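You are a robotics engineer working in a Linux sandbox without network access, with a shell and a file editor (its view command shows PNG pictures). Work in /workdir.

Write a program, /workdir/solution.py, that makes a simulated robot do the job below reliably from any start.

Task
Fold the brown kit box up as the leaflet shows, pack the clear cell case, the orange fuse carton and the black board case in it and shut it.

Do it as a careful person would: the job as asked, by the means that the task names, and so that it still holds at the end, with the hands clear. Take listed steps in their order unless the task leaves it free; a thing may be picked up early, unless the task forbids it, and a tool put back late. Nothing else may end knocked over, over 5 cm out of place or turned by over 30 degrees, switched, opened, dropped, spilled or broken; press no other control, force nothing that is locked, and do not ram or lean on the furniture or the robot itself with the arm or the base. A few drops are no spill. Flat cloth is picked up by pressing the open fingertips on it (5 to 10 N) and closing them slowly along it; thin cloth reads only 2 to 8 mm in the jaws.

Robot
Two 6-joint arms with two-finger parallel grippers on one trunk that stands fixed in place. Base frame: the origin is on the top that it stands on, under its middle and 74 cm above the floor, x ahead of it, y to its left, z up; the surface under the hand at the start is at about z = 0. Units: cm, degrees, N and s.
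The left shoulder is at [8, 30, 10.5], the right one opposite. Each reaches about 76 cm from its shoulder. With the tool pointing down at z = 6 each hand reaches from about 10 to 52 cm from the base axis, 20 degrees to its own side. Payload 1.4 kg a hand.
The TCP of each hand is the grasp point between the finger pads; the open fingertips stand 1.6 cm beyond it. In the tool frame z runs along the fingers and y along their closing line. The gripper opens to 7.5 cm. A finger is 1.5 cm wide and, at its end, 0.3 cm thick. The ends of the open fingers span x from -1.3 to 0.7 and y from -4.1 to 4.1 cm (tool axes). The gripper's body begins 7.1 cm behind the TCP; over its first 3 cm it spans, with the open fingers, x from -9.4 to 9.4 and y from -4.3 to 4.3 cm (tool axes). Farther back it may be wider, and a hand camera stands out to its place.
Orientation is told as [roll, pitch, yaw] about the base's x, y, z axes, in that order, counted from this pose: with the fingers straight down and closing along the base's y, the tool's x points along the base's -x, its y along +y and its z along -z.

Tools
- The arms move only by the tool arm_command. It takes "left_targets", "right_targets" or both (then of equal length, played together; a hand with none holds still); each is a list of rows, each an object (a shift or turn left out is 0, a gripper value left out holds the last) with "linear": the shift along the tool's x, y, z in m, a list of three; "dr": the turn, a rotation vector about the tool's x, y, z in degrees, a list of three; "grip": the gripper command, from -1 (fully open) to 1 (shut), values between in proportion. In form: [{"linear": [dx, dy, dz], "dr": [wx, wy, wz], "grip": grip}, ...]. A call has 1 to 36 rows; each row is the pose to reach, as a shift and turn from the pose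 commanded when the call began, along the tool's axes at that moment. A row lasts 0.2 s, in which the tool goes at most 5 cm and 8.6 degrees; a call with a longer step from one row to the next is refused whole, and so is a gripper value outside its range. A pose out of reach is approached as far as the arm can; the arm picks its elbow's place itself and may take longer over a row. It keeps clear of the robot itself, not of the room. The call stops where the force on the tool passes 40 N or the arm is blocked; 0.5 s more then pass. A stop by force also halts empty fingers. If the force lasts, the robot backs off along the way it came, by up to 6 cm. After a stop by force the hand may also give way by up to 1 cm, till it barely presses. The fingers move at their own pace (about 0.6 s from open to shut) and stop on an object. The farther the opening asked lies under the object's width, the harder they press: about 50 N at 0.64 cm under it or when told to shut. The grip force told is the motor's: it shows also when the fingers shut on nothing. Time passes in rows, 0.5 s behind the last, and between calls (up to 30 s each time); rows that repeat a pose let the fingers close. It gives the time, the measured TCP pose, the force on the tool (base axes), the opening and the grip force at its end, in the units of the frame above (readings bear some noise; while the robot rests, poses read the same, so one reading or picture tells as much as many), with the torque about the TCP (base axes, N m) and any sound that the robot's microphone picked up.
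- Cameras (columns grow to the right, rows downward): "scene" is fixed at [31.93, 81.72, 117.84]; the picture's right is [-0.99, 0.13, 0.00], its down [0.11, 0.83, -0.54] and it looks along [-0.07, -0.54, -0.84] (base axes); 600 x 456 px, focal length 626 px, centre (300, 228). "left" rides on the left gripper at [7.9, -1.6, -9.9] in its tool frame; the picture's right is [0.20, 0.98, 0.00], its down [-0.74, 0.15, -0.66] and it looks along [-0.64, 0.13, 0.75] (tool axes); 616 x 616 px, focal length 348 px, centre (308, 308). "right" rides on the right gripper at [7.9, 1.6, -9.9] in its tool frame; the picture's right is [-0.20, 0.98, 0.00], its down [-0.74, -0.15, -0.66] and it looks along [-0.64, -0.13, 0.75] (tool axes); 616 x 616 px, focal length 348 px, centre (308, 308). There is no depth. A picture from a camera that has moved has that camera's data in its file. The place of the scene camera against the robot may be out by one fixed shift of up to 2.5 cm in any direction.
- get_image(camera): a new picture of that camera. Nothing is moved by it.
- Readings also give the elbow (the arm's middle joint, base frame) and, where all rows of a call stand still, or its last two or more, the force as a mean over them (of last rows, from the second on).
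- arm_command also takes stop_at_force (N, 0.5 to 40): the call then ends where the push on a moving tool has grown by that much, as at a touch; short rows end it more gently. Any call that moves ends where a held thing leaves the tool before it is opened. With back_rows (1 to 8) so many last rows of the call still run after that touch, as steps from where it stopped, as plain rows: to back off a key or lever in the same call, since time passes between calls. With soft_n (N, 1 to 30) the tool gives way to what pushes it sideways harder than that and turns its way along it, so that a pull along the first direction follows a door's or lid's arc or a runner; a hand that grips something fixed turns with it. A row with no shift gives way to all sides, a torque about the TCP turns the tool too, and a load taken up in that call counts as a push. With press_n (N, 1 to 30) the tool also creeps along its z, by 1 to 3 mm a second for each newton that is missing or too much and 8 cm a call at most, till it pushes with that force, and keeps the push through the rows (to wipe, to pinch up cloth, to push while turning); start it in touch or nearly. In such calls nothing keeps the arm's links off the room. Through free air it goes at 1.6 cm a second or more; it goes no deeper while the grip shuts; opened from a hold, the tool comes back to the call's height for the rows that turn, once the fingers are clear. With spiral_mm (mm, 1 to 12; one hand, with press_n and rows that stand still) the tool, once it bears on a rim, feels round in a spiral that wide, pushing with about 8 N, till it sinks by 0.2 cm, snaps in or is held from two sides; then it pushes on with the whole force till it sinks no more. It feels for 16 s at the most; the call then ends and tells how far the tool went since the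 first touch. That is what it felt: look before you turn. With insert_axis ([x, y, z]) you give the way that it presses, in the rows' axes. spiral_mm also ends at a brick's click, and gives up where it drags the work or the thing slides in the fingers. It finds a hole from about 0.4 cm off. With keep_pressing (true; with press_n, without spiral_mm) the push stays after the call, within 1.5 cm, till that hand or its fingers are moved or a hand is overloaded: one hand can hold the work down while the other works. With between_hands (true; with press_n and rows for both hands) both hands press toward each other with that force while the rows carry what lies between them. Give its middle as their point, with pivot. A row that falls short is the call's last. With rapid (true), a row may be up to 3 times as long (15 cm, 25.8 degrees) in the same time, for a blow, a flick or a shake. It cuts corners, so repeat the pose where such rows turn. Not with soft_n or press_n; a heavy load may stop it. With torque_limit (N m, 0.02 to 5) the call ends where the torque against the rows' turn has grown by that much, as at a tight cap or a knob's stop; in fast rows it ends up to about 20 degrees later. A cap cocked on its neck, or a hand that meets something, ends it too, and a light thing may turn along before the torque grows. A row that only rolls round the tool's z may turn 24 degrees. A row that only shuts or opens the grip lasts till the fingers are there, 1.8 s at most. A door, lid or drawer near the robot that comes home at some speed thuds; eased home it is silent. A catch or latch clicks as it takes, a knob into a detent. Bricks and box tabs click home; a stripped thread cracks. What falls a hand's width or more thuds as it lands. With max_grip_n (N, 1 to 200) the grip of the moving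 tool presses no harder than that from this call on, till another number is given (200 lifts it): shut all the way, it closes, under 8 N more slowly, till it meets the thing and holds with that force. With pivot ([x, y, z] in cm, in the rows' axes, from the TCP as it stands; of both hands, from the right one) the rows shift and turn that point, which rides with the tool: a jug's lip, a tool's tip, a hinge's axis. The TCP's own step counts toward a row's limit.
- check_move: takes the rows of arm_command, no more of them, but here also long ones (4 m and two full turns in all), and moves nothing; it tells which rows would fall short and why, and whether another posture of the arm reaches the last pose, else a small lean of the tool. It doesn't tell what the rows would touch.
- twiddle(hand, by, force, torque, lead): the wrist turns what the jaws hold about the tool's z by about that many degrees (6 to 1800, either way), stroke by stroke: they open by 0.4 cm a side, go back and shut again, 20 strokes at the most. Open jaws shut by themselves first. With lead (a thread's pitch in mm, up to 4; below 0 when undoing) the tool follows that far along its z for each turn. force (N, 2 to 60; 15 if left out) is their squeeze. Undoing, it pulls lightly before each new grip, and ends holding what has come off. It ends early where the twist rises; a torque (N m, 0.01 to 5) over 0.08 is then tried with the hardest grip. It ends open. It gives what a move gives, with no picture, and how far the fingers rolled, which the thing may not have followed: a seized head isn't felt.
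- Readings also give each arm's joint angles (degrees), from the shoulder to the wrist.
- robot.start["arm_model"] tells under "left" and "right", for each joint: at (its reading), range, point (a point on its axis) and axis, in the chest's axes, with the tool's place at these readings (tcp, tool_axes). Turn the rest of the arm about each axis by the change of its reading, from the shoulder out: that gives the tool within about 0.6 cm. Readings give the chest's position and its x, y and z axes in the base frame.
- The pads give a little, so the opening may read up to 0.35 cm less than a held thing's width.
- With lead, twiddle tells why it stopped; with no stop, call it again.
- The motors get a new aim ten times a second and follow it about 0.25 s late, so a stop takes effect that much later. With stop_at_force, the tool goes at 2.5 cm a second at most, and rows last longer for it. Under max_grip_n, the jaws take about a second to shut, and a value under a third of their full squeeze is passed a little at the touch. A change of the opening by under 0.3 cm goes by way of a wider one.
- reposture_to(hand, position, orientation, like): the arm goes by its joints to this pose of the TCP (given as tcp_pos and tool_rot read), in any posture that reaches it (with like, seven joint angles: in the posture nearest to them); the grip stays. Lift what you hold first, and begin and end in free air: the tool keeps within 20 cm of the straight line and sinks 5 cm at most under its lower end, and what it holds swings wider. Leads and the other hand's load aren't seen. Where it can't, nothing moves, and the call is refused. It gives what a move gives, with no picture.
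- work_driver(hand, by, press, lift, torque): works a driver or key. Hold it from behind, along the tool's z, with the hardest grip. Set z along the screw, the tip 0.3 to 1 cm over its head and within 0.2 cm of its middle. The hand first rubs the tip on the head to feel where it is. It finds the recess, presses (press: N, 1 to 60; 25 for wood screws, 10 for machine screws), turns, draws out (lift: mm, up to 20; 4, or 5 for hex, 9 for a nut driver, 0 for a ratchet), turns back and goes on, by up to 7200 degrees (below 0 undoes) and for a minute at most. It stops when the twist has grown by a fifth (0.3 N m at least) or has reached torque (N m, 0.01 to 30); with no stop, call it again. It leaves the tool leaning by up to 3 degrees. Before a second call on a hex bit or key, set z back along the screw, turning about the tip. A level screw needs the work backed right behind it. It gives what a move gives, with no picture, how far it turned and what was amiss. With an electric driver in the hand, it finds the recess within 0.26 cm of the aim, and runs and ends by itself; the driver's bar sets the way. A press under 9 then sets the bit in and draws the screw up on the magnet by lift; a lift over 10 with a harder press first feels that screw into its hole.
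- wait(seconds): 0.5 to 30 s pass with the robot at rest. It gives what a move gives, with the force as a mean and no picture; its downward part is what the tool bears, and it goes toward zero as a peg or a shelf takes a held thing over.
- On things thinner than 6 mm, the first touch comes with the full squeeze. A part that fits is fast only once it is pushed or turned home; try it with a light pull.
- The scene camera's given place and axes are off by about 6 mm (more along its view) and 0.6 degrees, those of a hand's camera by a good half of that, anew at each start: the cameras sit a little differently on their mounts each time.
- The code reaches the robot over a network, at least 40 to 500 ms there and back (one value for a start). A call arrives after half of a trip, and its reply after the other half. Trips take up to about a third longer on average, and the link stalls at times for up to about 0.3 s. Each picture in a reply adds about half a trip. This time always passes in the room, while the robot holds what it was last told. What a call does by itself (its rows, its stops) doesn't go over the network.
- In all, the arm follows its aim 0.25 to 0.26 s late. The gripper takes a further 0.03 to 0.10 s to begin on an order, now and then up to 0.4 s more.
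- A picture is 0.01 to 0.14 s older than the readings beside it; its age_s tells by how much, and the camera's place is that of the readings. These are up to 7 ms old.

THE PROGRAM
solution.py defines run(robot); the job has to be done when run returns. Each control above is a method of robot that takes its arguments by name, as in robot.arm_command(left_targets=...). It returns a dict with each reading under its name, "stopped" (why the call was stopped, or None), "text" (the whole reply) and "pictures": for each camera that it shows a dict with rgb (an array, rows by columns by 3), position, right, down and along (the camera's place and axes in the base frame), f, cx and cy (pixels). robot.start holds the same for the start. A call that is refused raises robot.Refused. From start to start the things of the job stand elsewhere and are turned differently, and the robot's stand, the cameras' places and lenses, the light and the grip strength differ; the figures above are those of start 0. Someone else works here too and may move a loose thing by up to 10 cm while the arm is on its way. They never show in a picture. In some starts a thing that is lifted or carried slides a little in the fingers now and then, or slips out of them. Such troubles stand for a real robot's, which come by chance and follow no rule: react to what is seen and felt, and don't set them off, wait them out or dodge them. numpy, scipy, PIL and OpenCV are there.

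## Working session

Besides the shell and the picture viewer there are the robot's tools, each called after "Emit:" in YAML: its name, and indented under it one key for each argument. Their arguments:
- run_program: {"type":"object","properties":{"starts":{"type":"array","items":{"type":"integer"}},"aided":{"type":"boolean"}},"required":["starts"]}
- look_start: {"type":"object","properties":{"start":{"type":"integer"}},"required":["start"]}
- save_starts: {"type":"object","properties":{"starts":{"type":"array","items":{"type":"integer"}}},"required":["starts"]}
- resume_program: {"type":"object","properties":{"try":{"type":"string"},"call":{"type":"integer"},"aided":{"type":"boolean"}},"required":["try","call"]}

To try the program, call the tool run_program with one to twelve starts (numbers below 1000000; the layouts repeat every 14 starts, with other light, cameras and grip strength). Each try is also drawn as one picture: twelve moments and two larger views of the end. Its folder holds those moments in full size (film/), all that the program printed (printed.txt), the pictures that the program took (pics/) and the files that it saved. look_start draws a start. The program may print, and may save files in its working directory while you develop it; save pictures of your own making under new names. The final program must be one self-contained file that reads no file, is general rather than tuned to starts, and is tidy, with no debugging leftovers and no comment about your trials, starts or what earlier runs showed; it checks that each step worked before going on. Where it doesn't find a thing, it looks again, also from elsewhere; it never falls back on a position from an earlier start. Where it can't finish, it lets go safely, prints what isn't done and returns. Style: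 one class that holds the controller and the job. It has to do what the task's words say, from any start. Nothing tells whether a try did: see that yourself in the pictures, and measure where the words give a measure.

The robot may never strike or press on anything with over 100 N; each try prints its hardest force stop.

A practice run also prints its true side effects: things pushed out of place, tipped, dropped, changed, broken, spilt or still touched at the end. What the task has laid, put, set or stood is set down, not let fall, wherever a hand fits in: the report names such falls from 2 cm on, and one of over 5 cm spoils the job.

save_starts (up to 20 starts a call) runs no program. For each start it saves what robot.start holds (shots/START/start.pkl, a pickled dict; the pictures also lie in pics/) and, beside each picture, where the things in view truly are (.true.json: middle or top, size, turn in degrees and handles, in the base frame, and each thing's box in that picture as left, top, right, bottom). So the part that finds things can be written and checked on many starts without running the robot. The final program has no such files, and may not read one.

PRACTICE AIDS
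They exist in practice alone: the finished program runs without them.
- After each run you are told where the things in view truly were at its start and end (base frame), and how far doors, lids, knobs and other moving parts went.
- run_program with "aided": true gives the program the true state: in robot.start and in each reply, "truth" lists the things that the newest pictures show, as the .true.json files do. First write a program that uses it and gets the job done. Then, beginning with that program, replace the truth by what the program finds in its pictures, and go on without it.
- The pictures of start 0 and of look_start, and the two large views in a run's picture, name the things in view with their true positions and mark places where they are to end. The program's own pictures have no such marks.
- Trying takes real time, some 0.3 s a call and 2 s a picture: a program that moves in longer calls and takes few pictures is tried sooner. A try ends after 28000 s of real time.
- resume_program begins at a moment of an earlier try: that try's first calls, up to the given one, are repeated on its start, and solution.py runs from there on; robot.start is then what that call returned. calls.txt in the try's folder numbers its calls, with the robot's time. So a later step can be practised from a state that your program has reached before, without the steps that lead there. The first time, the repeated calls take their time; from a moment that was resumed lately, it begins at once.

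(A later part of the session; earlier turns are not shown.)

```bash
cd /workdir; ls; wc -l src/*.py dev/*.py; cat dev/build.sh; sed -n 60,200p /tmp/dry/0/log.txt | cut -c1-220
```

```text
build.py
dev
exp
pics
runs
shots
solution.py
src
start0
tab.py
   190 src/00_head.py
   421 src/05_box.py
   204 src/06_pictures.py
    57 src/07_state.py
   313 src/10_motion.py
   194 src/20_plans.py
   266 src/30_eyes.py
   151 src/35_views.py
   214 src/40_shift.py
   246 src/50_job.py
   368 dev/box_071.py
    31 dev/dry.py
    51 dev/flat.py
    36 dev/kin.py
     7 dev/kp.py
    18 dev/load.py
    15 dev/mont.py
    54 dev/ops.py
   316 dev/ramp_old.py
    66 dev/rig.py
    83 dev/rig2.py
     9 dev/scan.py
    31 dev/show.py
   104 dev/sim.py
    17 dev/st.py
    21 dev/t1.py
    64 dev/t2.py
    28 dev/t3.py
    30 dev/t4.py
    14 dev/t5.py
   106 dev/tail.py
   166 dev/tail_071.py
   163 dev/tail_old.py
   132 dev/tail_ramp.py
    22 dev/top.py
    19 dev/why.py
  4227 total
#!/bin/bash
# build.sh [experiment.py|dev]: with an argument, adds the dev tail
cd /workdir
if [ "$1" = dev ]; then cat src/*.py dev/tail.py > solution.py; elif [ -n "$1" ]; then cat src/*.py dev/tail.py "$1" > solution.py; else cat src/*.py > solution.py; fi
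python3 -c "import ast;ast.parse(open('solution.py').read())"
#88 t147   slide l [ 4.3 -0.1  0.9] e[-0.2 -0.1 -0.4] F[ 0. -1.  1.] w7.5 | box[ 15.8  15.2 -11. ]
#89 t149   slide l [ 3.2  0.5 -1.1] e[-1.3  0.5 -1.4] F[ 0. -1.  1.] w7.5 | 
#93 t155   slide l [ 4.4 -0.2  5.7] e[-0.1 -0.2  0.4] F[ 0. -1.  1.] w7.5 | box[ 22.8  16.2 -10.8]
#94 t155   see scene True 136 0 d [ 1.1 -0.8 -0. ] err [ 0.2 -0.4  0.4] 
#96 t156   see left True 40 0 d [0.1 0.  0.1] err [ 0.2 -0.4  0.5] 
#96 t156 PLAN left side [ 23.   15.8 -10.3] 2.0 left [ 3.  12.2  3.4] [ 0.  -0.1 -1. ] 1 hold[ 3.  -7.3  0.3][ 0.   0.2 -1. ]
#101 t171   see right True 67 0 d [-0. -0. -0.] err [ 0.2 -0.4  0.4] 
#102 t172   take r [ 3.  -7.4  0.7] e[-0.  -0.1 -0.6] F[-1.  1.  1.] w0.0 | 
#103 t176   take r [ -0.5 -14.3  -7.8] e[-3.5 -6.9 -8.1] F[-1.  1.  1.] w0.0 | 
#106 t179   see left True 47 0 d [-0. -0.  0.] err [ 0.2 -0.4  0.5] 
#107 t180   take l [ 3.  12.   3.1] e[-0.  -0.2 -0.3] F[ 0. -1.  1.] w4.5 | 
#108 t182   down l [ 2.4 11.4 -0.8] e[-0.6 -0.3 -1.1] F[ 0. -1.  1.] w4.5 | 
#109 t184   bite l [1.7 4.1 1. ] e[-1.3 -6.7  0.8] F[ 0. -1.  1.] w4.5 | 
#110 t188   lift l [2.1 3.3 3.8] e[-0.9 -7.1  1.8] F[ 0. -1.  1.] w4.5 | 
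#112 t193   let go l [ 3.1 11.7  2.9] e[0.1 0.  0.4] F[ 0. -1.  1.] w4.5 | 
#113 t194   down l [ 2.4 11.5 -0.8] e[-0.6 -0.2 -1.1] F[ 0. -1.  1.] w4.5 | 
#114 t196   bite l [1.7 4.1 1. ] e[-1.3 -6.7  0.8] F[ 0. -1.  1.] w4.5 | 
#115 t199   lift l [2.1 3.3 3.8] e[-0.9 -7.1  1.8] F[ 0. -1.  1.] w4.5 | 
#116 t201   sweep+sweep l [2.7 6.1 3.6] e[-0.3 -3.7  1.3] F[ 0. -1.  1.] w4.5 | 
#128 t213   sweep f8 l [2.4 3.1 1. ] e[-0.6 -1.4 -1. ] F[ 0. -1.  1.] w4.5 | 
#130 t224   back l [3.  8.8 8.6] e[-0.   0.   0.4] F[ 0. -1.  1.] w4.5 | 
#136 t238   see left True 60 0 d [-0.  -0.   0.1] err [ 0.2 -0.5  0.6] {'LS': 88, 'LFE': -25, 'LBE': -27}
#137 t238 SAW LS 88/88±1.2 LFE -25/-26±11.6 LBE -27/-27±0.9 | LS=88 LFE=-26 LBE=-27
#137 t238 STEP 5 right side fold_side cpu23 pics25
#140 t241   see left True 66 0 d [ 0.   0.  -0.1] err [ 0.2 -0.4  0.6] 
#140 t241 CAL left True [0.3 0.4 1.3 4.5 2.6 0.6] [ 0.4 -0.3 -0.2  0.2  0.  -0.   0.3 -0.4 -0.1]
#145 t252   see right True 84 0 d [ 0.  -0.1 -0. ] err [ 0.2 -0.5  0.5] 
#148 t254   see right True 121 1 d [-0.  0. -0.] err [ 0.2 -0.5  0.5] 
#148 t254 CAL right True [-0.2  0.6  1.8  0.3  0.5 -0.8] [-0.5 -0.9 -0.2 -0.1  0.2 -0.2 -0.7 -0.7 -0.2]
#148 t254   station right side 0.92 [ 18.  14. 150.] cpu0.3
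#148 t254  slide left [0.  9.3 1.7] [-0.3  0.  -0.9] 19 [25.2 10.3 77.1]
#152 t263   see left True 75 1 d [ 0. -0.  0.] err [ 0.2 -0.5  0.5] 
#153 t264   slide l [-0.1  9.   2.3] e[-0.1 -0.3 -0.4] F[ 0. -1.  1.] w3.5 | 
#154 t267   slide l [-0.1  9.   1.3] e[-0.1 -0.3 -0.4] F[ 0. -1.  1.] w0.0 | 
#161 t277   slide l [0.2 9.2 7. ] e[ 0.2 -0.1  0.3] F[-1. -0.  1.] w3.5 | box[24.7 10.9 76.2]
#163 t278   see left True 80 0 d [-0.2  0.1 -0.3] err [ 0.3 -0.4  0.6] 
#163 t278  slide left [0.  9.3 1.7] [ 0.  0. -1.] 16 [ 18.  14. 150.]
#167 t287   see left True 115 0 d [-0.1 -0.   0. ] err [ 0.2 -0.4  0.6] 
#168 t288   slide l [0.1 9.4 2.3] e[ 0.1  0.1 -0.4] F[-1. -0.  1.] w3.5 | 
#169 t290   slide l [0.1 9.4 1.3] e[ 0.1  0.1 -0.4] F[-1. -0.  1.] w0.0 | 
#175 t299   slide l [-0.1  9.2  7.1] e[-0.1 -0.1  0.4] F[-1.  1.  1.] w3.5 | box[ 18.   14.3 148.8]
#177 t300   see left True 115 1 d [ 0.1 -0.1 -0.3] err [ 0.2 -0.5  0.5] 
#177 t300 PLAN right side [ 18.2  13.7 149.3] 1.3 left [  0.  -12.2   3.4] [ 0.   0.1 -1. ] 1 hold[0.  4.3 0.3][-0.  -0.4 -0.9]
#182 t312   see right True 79 0 d [-0.  0. -0.] err [ 0.2 -0.5  0.5] 
#183 t313   take r [-0.   4.5  0.7] e[-0.   0.1 -0.6] F[ 1. -0.  1.] w0.0 | 
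#184 t317   take r [-1.9 11.7 -7.5] e[-1.9  7.3 -7.8] F[ 1. -0.  1.] w0.0 | 
#187 t320   see left True 47 0 d [ 0. -0.  0.] err [ 0.2 -0.5  0.5] 
#188 t321   take l [ -0.  -12.    3.1] e[-0.   0.2 -0.4] F[-1.  1.  1.] w4.5 | 
#189 t322   down l [  0.5 -11.3  -0.7] e[ 0.5  0.4 -0.9] F[-1.  1.  1.] w4.5 | 
#190 t324   bite l [ 2.1 -3.9  1.2] e[2.1 6.9 0.9] F[-1.  1.  1.] w4.5 | 
#191 t329   lift l [ 1.7 -3.3  3.7] e[1.7 7.2 1.8] F[-1.  1.  1.] w4.5 | 
#193 t333   let go l [  0.1 -11.7   2.5] e[ 0.1 -0.   0. ] F[-1.  1.  1.] w4.5 | 
#194 t335   down l [  0.5 -11.4  -0.7] e[ 0.5  0.3 -0.9] F[-1.  1.  1.] w4.5 | 
#195 t337   bite l [ 2.1 -3.9  1.2] e[2.1 6.9 0.9] F[-1.  1.  1.] w4.5 | 
#196 t340   lift l [ 1.7 -3.3  3.7] e[1.7 7.2 1.8] F[-1.  1.  1.] w4.5 | 
#197 t341   sweep+sweep l [ 0.8 -6.   3.3] e[0.8 3.8 1. ] F[-1.  1.  1.] w4.5 | 
#209 t354   sweep f8 l [ 0.7 -3.   1.2] e[ 0.7  1.5 -0.8] F[-1.  1.  1.] w4.5 | 
#211 t365   back l [ 0.  -9.   8.6] e[ 0.  -0.1  0.4] F[-1.  1.  1.] w4.5 | 
#216 t374   see left True 136 0 d [ 0.1  0.  -0. ] err [ 0.3 -0.5  0.5] {'RS': 85, 'RFE': -24, 'RBE': -23}
#217 t374 SAW RS 85/87±0.7 RFE -24/-25±1.2 RBE -23/-26±1.9 | RS=87 RFE=-25 RBE=-26
#217 t374 STEP 6 right back ear fold_ear cpu28 pics36
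#217 t374   station right back ear 1.42 [ 22.  16. 135.] cpu0.9
#217 t374  slide left [0.  9.3 1.7] [ 0.  0. -1.] 5 [ 22.  16. 135.]
#220 t378   see left True 120 1 d [-0. -0.  0.] err [ 0.3 -0.5  0.5] 
#221 t379   slide l [0.  9.2 2.2] e[ 0.  -0.1 -0.5] F[-1.  1.  1.] w3.5 | 
#222 t381   slide l [0.1 9.2 1.2] e[ 0.1 -0.1 -0.5] F[-1.  1.  1.] w0.0 | 
#225 t386   slide l [-0.1  9.1  7.1] e[-0.1 -0.2  0.4] F[-1.  0.  1.] w3.5 | box[ 21.6  16.3 134.7]
#227 t387   see left True 124 0 d [ 0.  -0.1 -0.2] err [ 0.2 -0.5  0.5] 
#227 t387 PLAN right back ear [ 21.8  15.9 135.1] 1.7 left [  7.2 -13.3   4.9] [-0.4  0.3 -0.9] 0 hold[-2.   4.   0.3][-0.1 -0.2 -1. ]
#231 t396   see right True 79 2 d [ 0.1 -0.  -0.1] err [ 0.3 -0.5  0.4] 
#232 t397   take r [-2.1  4.   0.7] e[-0.1  0.  -0.6] F[ 1. -0.  1.] w0.0 | 
#233 t399   take r [-4.   7.4 -4.1] e[-2.   3.4 -4.4] F[ 1. -0.  1.] w0.0 | 
#236 t404   see left True 78 0 d [-0.1  0.   0.1] err [ 0.2 -0.5  0.5] 
#237 t405   take l [  7.2 -13.3   4.9] e[-0.  0.  0.] F[-1.  0.  1.] w0.0 | 
#238 t406   down l [  7.2 -13.2   0.6] e[-0.   0.1 -0.3] F[-1.  0.  1.] w0.0 | 
#240 t413   sweep l [ 3.1 -7.7  2.5] e[-0.6 -0.8  0.3] F[-1.  0.  1.] w0.0 | 
#243 t425   back+square l [  4.  -11.1   5.6] e[ 0.  -0.1  0.4] F[-1.  0.  1.] w0.0 | 
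#248 t435   see left True 71 0 d [0. 0. 0.] err [ 0.2 -0.4  0.5] {'RBE': 90, 'RS': 89}
#249 t435 SAW RBE 90/88±3.5 RS 89/89±0.9 | RS=89 RBE=88
#249 t435 STEP 7 right front ear fold_ear cpu31 pics42
#249 t435   station right front ear 1.43 [ 17.  12. 140.] cpu1.6
#249 t435  slide left [0.  9.3 1.7] [ 0.  0. -1.] 6 [ 17.  12. 140.]
#253 t442   see left True 127 0 d [-0. -0.  0.] err [ 0.2 -0.5  0.6] 
#254 t443   slide l [0.2 9.5 2.3] e[ 0.2  0.2 -0.4] F[-1.  0.  1.] w3.5 | 
#255 t445   slide l [0.2 9.5 1.3] e[ 0.2  0.2 -0.4] F[-1.  0.  1.] w0.0 | 
#259 t451   slide l [0.1 9.5 7.2] e[0.1 0.2 0.5] F[-1.  0.  1.] w3.5 | box[ 17.   12.6 139.6]
#261 t452   see left True 134 0 d [0.2 0.  0.3] err [ 0.3 -0.5  0.5] 
#261 t452 PLAN right front ear [ 17.3  12.1 140.1] 2.0 left [ -7.6 -12.9   4.9] [ 0.   0.2 -1. ] 0 hold[2.  4.  0.3][-0.  -0.2 -1. ]
#266 t464   see right True 68 2 d [0.  0.1 0.3] err [ 0.3 -0.5  0.9] 
#267 t465   take r [2.1 4.1 0.7] e[ 0.1  0.1 -0.6] F[ 1. -0.  1.] w0.0 | 
#268 t467   take r [ 1.1  7.2 -3.8] e[-0.9  3.2 -4.1] F[ 1. -0.  1.] w0.0 | 
#271 t471   see left True 56 1 d [-0.  -0.  -0.1] err [ 0.3 -0.5  0.7] 
#272 t472   take l [ -7.8 -12.6   4.5] e[-0.2  0.3 -0.4] F[-1.  0.  1.] w0.0 | 
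#273 t473   down l [ -7.6 -12.6   0.5] e[-0.   0.3 -0.4] F[-1.  0.  1.] w0.0 | 
#275 t480   sweep l [-3.4 -7.2  2.2] e[ 0.3 -0.4  0. ] F[-1.  0.  1.] w0.0 | 
#278 t492   back+square l [ -3.9 -11.2   5.6] e[ 0.1 -0.2  0.4] F[-1.  0.  1.] w0.0 | 
#284 t504   see left True 31 0 d [-0.1  0.1 -0.3] err [ 0.2 -0.4  0.4] {'RFE': 88, 'RS': 89}
#287 t508   see left True 68 1 d [ 0.  -0.2  0.2] err [ 0.3 -0.5  0.6] {'RFE': 91, 'RS': 89}
#288 t508 SAW RFE 91/89±1.1 RS 89/89±0.9 | RFE=89
#288 t508 STEP 8 left front ear fold_ear cpu36 pics49
#288 t508   station left front ear 1.22 [ 19.   16.  127.5] cpu1.6
#288 t508  slide left [0.  9.3 1.7] [ 0.  0. -1.] 5 [ 19.   16.  127.5]
#291 t513   see left True 115 0 d [ 0.   0.  -0.1] err [ 0.3 -0.5  0.5] 
#292 t514   slide l [0.1 9.3 2.3] e[ 0.1  0.  -0.4] F[-1.  0.  1.] w3.5 | 
#293 t516   slide l [0.1 9.3 1.3] e[ 0.1  0.  -0.4] F[-1.  0.  1.] w0.0 | 
#296 t521   slide l [0.  9.4 7.1] e[0.  0.1 0.4] F[-1.  0.  1.] w3.5 | box[ 18.8  16.4 127.4]
#298 t522   see left True 116 1 d [ 0.1 -0.1  0.1] err [ 0.2 -0.5  0.5] 
#298 t522 PLAN left front ear [ 19.1  15.9 127.9] 1.3 left [-7.6 12.9  4.9] [-0.1 -0.3 -0.9] 0 hold[-9.   0.   0.3][ 0.4 -0.  -0.9]
#303 t536   see right True 74 0 d [-0. -0. -0.] err [ 0.2 -0.5  0.4] 
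#304 t537   take r [-8.9  0.2  0.7] e[ 0.1  0.2 -0.6] F[1. 0. 1.] w0.0 | 
#305 t539   take r [-11.6   2.8  -5. ] e[-2.6  2.8 -5.3] F[1. 0. 1.] w0.0 | 
#309 t548   see left True 52 0 d [ 0.  -0.   0.1] err [ 0.2 -0.5  0.5] 
#310 t549   take l [-7.7 12.9  4.6] e[-0.1  0.1 -0.3] F[-1.  0.  1.] w0.0 | 
#311 t550   down l [-7.5 12.8  0.4] e[ 0.1 -0.1 -0.5] F[-1.  0.  1.] w0.0 | 
#313 t557   sweep l [-3.1  7.   2.2] e[0.7 0.3 0. ] F[-1.  0.  1.] w0.0 | 
#316 t568   back+square l [-3.9 11.   5.6] e[0.1 0.2 0.4] F[-1.  0.  1.] w0.0 | 
#322 t583   see left True 58 0 d [-0.1  0.1  0.2] err [ 0.1 -0.5  0.8] {'LFE': 87, 'LS': 89}
#323 t583 SAW LFE 87/91±2.3 LS 89/89±1.1 | LFE=91
#323 t583 STEP 9 left back ear fold_ear cpu40 pics55
#323 t583   station left back ear 1.21 [ 24.  20. 150.] cpu1.2
#323 t583  slide left [0.  9.3 1.7] [ 0.  0. -1.] 6 [ 24.  20. 150.]
#326 t588   see left True 109 0 d [ 0.  -0.  -0.1] err [ 0.2 -0.5  0.6] 
#327 t589   slide l [0.1 9.2 2.3] e[ 0.1 -0.1 -0.4] F[-1.  0.  1.] w3.5 | 
#328 t592   slide l [0.1 9.2 1.3] e[ 0.1 -0.1 -0.4] F[-1.  0.  1.] w0.0 | 
#332 t598   slide l [-0.1  9.2  7.1] e[-0.1 -0.1  0.4] F[-1.  1.  1.] w3.5 | box[ 23.8  20.4 149.2]
#334 t599   see left True 132 0 d [ 0.  -0.1 -0. ] err [ 0.1 -0.4  0.6] 
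#334 t599 PLAN left back ear [ 24.   19.9 149.7] 1.3 right [ 7.7 12.8  4.9] [ 0.3 -0.4 -0.9] 0 hold[-2.  -4.   0.3][-0.2  0.  -1. ]
#337 t602   see left True 55 0 d [-0.  0.  0.] err [ 0.1 -0.4  0.6] 
#338 t603   take l [-1.9 -3.9  0.9] e[ 0.1  0.1 -0.4] F[-1.  1.  1.] w0.0 | 
#339 t605   take l [ 1.2 -3.5 -1.6] e[ 3.2  0.5 -1.9] F[-1.  1.  1.] w0.0 | 
#343 t614   see right True 33 1 d [-0. -0. -0.] err [ 0.1 -0.4  0.5] 
#344 t615   take r [ 8.  12.9  4.5] e[ 0.3  0.2 -0.4] F[ 1. -0.  1.] w0.0 | 
#345 t616   down r [ 7.9 13.   0.3] e[ 0.1  0.2 -0.6] F[ 1. -0.  1.] w0.0 | 
#347 t622   sweep r [3.4 7.2 2.1] e[-0.5  0.6 -0.1] F[ 1. -0.  1.] w0.0 | 
#350 t634   back+square r [ 4.  10.8  5.8] e[-0.  -0.   0.6] F[ 1. -0.  1.] w0.0 | 
#355 t642   see right True 98 0 d [0. 0. 0.] err [ 0.1 -0.4  0.6] {'LBE': 90, 'LS': 87}
#358 t644   see right True 105 0 d [ 0. -0.  0.] err [ 0.1 -0.4  0.6] {'LBE': 90, 'LS': 88}
#359 t644 SAW LBE 90/91±5.5 LS 88/88±0.6 | LBE=91
#359 t644 STEP 10 front crease start_crease cpu44 pics62
#359 t644   station front crease 0.97 [21.5  8.  75. ] cpu0.4
#359 t644  slide left [ 0.  -9.3  1.7] [ 0.  0. -1.] 16 [21.5  8.  75. ]
```

```bash
cd /workdir; cat src/50_job.py
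```

```text
    # ------------------------------------------------------------ the steps
    def take(self, step, press=True):
        """Brings the box to a good place for a step, has one hand hold it there and takes the other to its start."""
        plan = self.bring(step, self.options(step), self.best_plan)
        holder, hold = OTHER[plan.hand], plan.holds[0]
        self.park(plan.hand)
        self.travel(holder, placed([eased(hold, HOVER + 2.5 * Z * (not press))], self.pose)[0])
        self.confirm_box(holder)
        self.work({holder: [eased(hold, Z if press else HOVER)]}, 1.5, max_grip_n=30)
        if press:
            self.work({holder: [eased(hold), hold]}, .4)
        start = next(iter(plan.stages.values()))[0]
        self.travel(plan.hand, placed([start], self.pose)[0])
        self.confirm_box(plan.hand)
        self.work({plan.hand: [start]}, max_grip_n=30)
        self.begun = True
        return plan.hand, plan.stages, plan.holds

    def finish(self, step, hand):
        """Lets the box go and looks at what the step has done."""
        self.expect(outcomes(step)[0])
        self.rise(OTHER[hand], 6.5)
        try:
            self.park(OTHER[hand])
        except Trouble:
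            self.park_both()
        self.inspect(hand, outcomes(step))

    def slipped(self, hand):
        """Whether a finger has shot past the edge that it pushes against."""
        return self.lag(hand, unit(self.aim[hand].force * vec(1, 1, 0)))[0] < -2.2

    def prise(self, hand, stages):
        """Bites into a flat side's edge and lifts it; each bite bends the crease a little and eases the next."""
        for bite in range(5):
            self.work({hand: stages['down']}, 1.5)
            self.work({hand: stages['bite']}, .5)
            if not self.slipped(hand):
                self.work({hand: stages['lift']}, .2 if bite else .12)
                if not self.slipped(hand):
                    if bite:
                        return
                    self.pause(2.5)
            self.work({hand: stages['let go']}, 1.5)
        raise Trouble('the finger slips off the edge')

    def fold_side(self, step):
        for hand in HANDS:
            self.calibrate(hand, 3)
        hand, stages, _ = self.take(step)
        if self.folds[step] < 15:
            self.prise(hand, stages)
        else:
            self.work({hand: stages['down'][:2]}, 1.5)
        self.work({hand: stages['sweep'][:1] if self.folds[step] < 55 else [eased(stages['sweep'][0])]}, .5)
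        self.follow(hand, stages['sweep'][1:], 14)
        self.pause(7)
        self.work({hand: stages['back']}, 1)
        self.finish(step, hand)

    def fold_ear(self, step):
        hand, stages, _ = self.take(step)
        self.work({hand: stages['down']})
        self.work({hand: stages['sweep']}, .6)
        self.pause(5)
        self.work({hand: stages['back'] + stages['square']}, 1)
        self.finish(step, hand)

    def start_crease(self, step):
        """Tips the box by a side, so that the table bends the front's or the back's crease and leaves it a little raised."""
        end, angle, seconds = (-1, 28, 3) if 'front' in step else (1, 35, 4)
        _, hand, stages, needed = self.bring(step, self.tip_options(end, angle), self.tip_plan)
        self.park(OTHER[hand], needed)
        self.travel(hand, placed(stages['down'], self.pose)[0])
        self.confirm_box(hand)
        self.begun = True
        self.work({hand: stages['down']})
        self.work({hand: stages['tip'][:1] * 2}, max_grip_n=200)
        self.work({hand: stages['tip']})
        self.pause(seconds)
        self.work({hand: stages['tip'][::-1]})
        self.work({hand: stages['down'][::-1]})
        self.loosen(vec(.8, .8, 2.5))
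        self.inspect(hand, outcomes(step))

    def fold_front(self, step):
        """Raises the front wall, rolls its inner wall over the ears and pushes the tabs into their slots."""
        hand, stages, _ = self.take(step)
        self.clicks = 0
        if 'under' in stages:
            self.work({hand: stages['under']}, .5)
            self.work({hand: stages['raise']}, 1)
            self.work({hand: stages['pinch']})
            self.work({hand: stages['bend']}, .7)
            self.pause(2)
            self.work({hand: stages['leave']})
        self.work({hand: stages['behind']})
        self.work({hand: stages['roll']}, .7)
        self.follow(hand, stages['tuck'], 12, .6)
        self.pause(2)
        self.work({hand: stages['near']}, .5)
        self.work({hand: stages['clinch']}, .5, max_grip_n=200)
        for way in stages['latch']:
            if self.clicks < 2:
                self.work({hand: [way] * 2}, .5)
        self.work({hand: stages['off']}, .5)
        self.finish(step, hand)

    def fold_wing(self, step):
        """Folds a wing or the flap up: it rides up on a finger as the lid is pressed flat."""
        hand, stages, (hold,) = self.take(step, press=False)
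        self.work({hand: stages['under'][1:]}, .7)
        self.work({OTHER[hand]: [eased(hold), hold]}, .6)
        self.follow(hand, stages['sweep'][:4], 9)
        self.follow(hand, stages['sweep'][4:], 16, 1., .7, 3)
        self.pause(4 if step == 'flap' else 6)
        self.work({hand: stages['back']}, 1)
        self.finish(step, hand)

    def raise_back(self, step):
        hand, stages, _ = self.take(step)
        self.work({hand: stages['under'][1:]})
        self.work({hand: stages['raise']}, 1.2)
        self.pause(5)
        self.work({hand: stages['back']}, 1.5)
        self.finish(step, hand)

    def shut_lid(self, step):
        """Draws the lid over, then tucks the flap in while the other hand stands behind the box."""
        hand, stages, (hold, stopper) = self.take(step)
        holder, along = OTHER[hand], hold.axes[:, 2]
        self.work({hand: stages['behind'][1:]})
        self.work({hand: stages['draw']}, 1.)
        self.work({holder: [eased(hold), eased(hold, 2 * Z - along), eased(hold, 3 * Z - 2 * along - 3.5 * X)]})
        self.expect({'back': 90, 'lid': 41})
        self.park(holder)
        self.follow(hand, stages['swing'], 8, 1.5, .5, 3)
        self.expect({'lid': 64})
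        self.travel(holder, placed([eased(stopper, HOVER + X)], self.pose)[0])
        self.work({holder: [eased(stopper, X), eased(stopper)]}, .6)
        self.work({hand: stages['cradle']}, .4)
        for way in stages['fold'] + stages['tuck']:
            self.work({hand: [way], holder: [stopper]}, .4)
        self.work({hand: stages['press'][:1], holder: [eased(stopper)]}, .4)
        if self.lag(hand, -Z)[0] < .8:
            self.work({hand: stages['press'][1:]}, .4)
        self.work({holder: [eased(stopper, HOVER + X)]})
        self.pause(5)
        self.rise(hand, 9)
        self.finish(step, hand)

    def set_aside(self, name):
        if name not in self.items:
            self.find_item(name)
        goal = self.parking(name) if self.in_the_way(name) else None
        if goal is not None:
            self.carry(name, goal)

    def pack(self, name):
        """Brings the box to where a thing, and if it can be those after it, can be put in; then puts that thing in."""
        def room(other, pose):
            R, t = frame_of(pose)
            card = box_points(pose, self.folds)
            choices = self.carry_choices(other, R @ Y * ITEMS[other].slot + t + pose[2] * Z, card[card[:, 2] > 4.6])
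            return min(choices[0][0], 1) if choices else -1

        def plan_at(pose, _):
            first = room(name, pose)
            return NO_PLAN._replace(room=first + .3 * sum(first > 0 and room(other, pose) > 0 for other in later))

        if name not in self.items:
            self.find_item(name)
        slot, later = ITEMS[name].slot * Y, [other for other in self.items if other != name]
        grips = self.item_grips(name)
        hands = [hand for hand in HANDS if self.rate(hand, stacked(placed(grips, self.items[name])))[0].max() > .3]
        if not hands:
            raise Trouble(f'the {name} is out of reach')
        if not self.lies_in_box(name):
            self.bring('pack', [Option(hand, {'down': [eased(grip, slot + 5.5 * Z), eased(grip, slot)]}, None)
                                for hand in hands for grip in grips], plan_at)
        self.carry(name, slot, into_box=True)
        if (np.abs(self.in_box(self.items[name]) - slot) < (2, 1, 14)).all():
            self.packed.append(name)
            del self.items[name]

    # ------------------------------------------------------------ the job
    def achieve(self, step, action, done, tries=5):
        """Repeats a step till it is done; after a mishap it lets go and looks at the box anew."""
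        for _ in range(tries):
            if done():
                return
            self.begun, before = False, self.folds
            try:
                action(step)
            except Trouble as trouble:
                print(f'{step}: {trouble}')
                self.let_go()
                guesses = [{name: before[name] for name in outcomes(step)[0]}] + outcomes(step) if self.begun else []
                if guesses:
                    self.expect(guesses[0])
                self.find_box(guesses[1:])
                if guesses:
                    self.inspect(self.nearer_hand(self.pose), [{name: self.folds[name] for name in guesses[0]}] + guesses)
        if not done():
            raise Trouble(f'it did not succeed in {tries} tries')

    def steps(self):
        """The steps in their order: name, action, and how to tell that it is done."""
        def beyond(crease, angle):
            return lambda: self.folds[crease] > angle

        for name in ITEMS:
            yield name, self.set_aside, lambda: name in self.items and not (self.in_the_way(name) and self.parking(name) is not None)
        sides = sorted(('left side', 'right side'), key=lambda step: -self.station(step, self.options(step), self.best_plan)[0])
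        for step in sides:
            yield step, self.fold_side, beyond(step, 84)
        for step in map(self.mirrored, ('right back ear', 'right front ear', 'left front ear', 'left back ear')):
            yield step, self.fold_ear, beyond(step, 70)
        yield 'front crease', self.start_crease, beyond('front', 7)
        yield 'front', self.fold_front, lambda: self.clicks and self.folds['front'] > 80
        self.expect({'front': 89, 'rim': 84, 'inner': 96}, 1.)
        yield 'back crease', self.start_crease, beyond('back', 8)
        for step in map(self.mirrored, ('left wing', 'right wing')):
            yield step, self.fold_wing, beyond(step, 85)
        yield 'flap', self.fold_wing, beyond('flap', 55)
        yield 'back', self.raise_back, beyond('back', 38)
        for name in ITEMS:
            yield name, self.pack, lambda: name in self.packed
        yield 'shut', self.shut_lid, lambda: self.folds['back'] + self.folds['lid'] > 172

    def do_job(self):
        step = 'survey'
        try:
            self.survey()
            for step, action, done in self.steps():
                self.achieve(step, action, done)
            print('The box is folded, packed and shut.')
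        except Trouble as trouble:
            print(f'Not done: the step "{step}" and those after it, because {trouble}.')
            self.let_go()
        with suppress(Trouble):
            self.park_both()


def run(robot):
    BoxPacker(robot).do_job()
```

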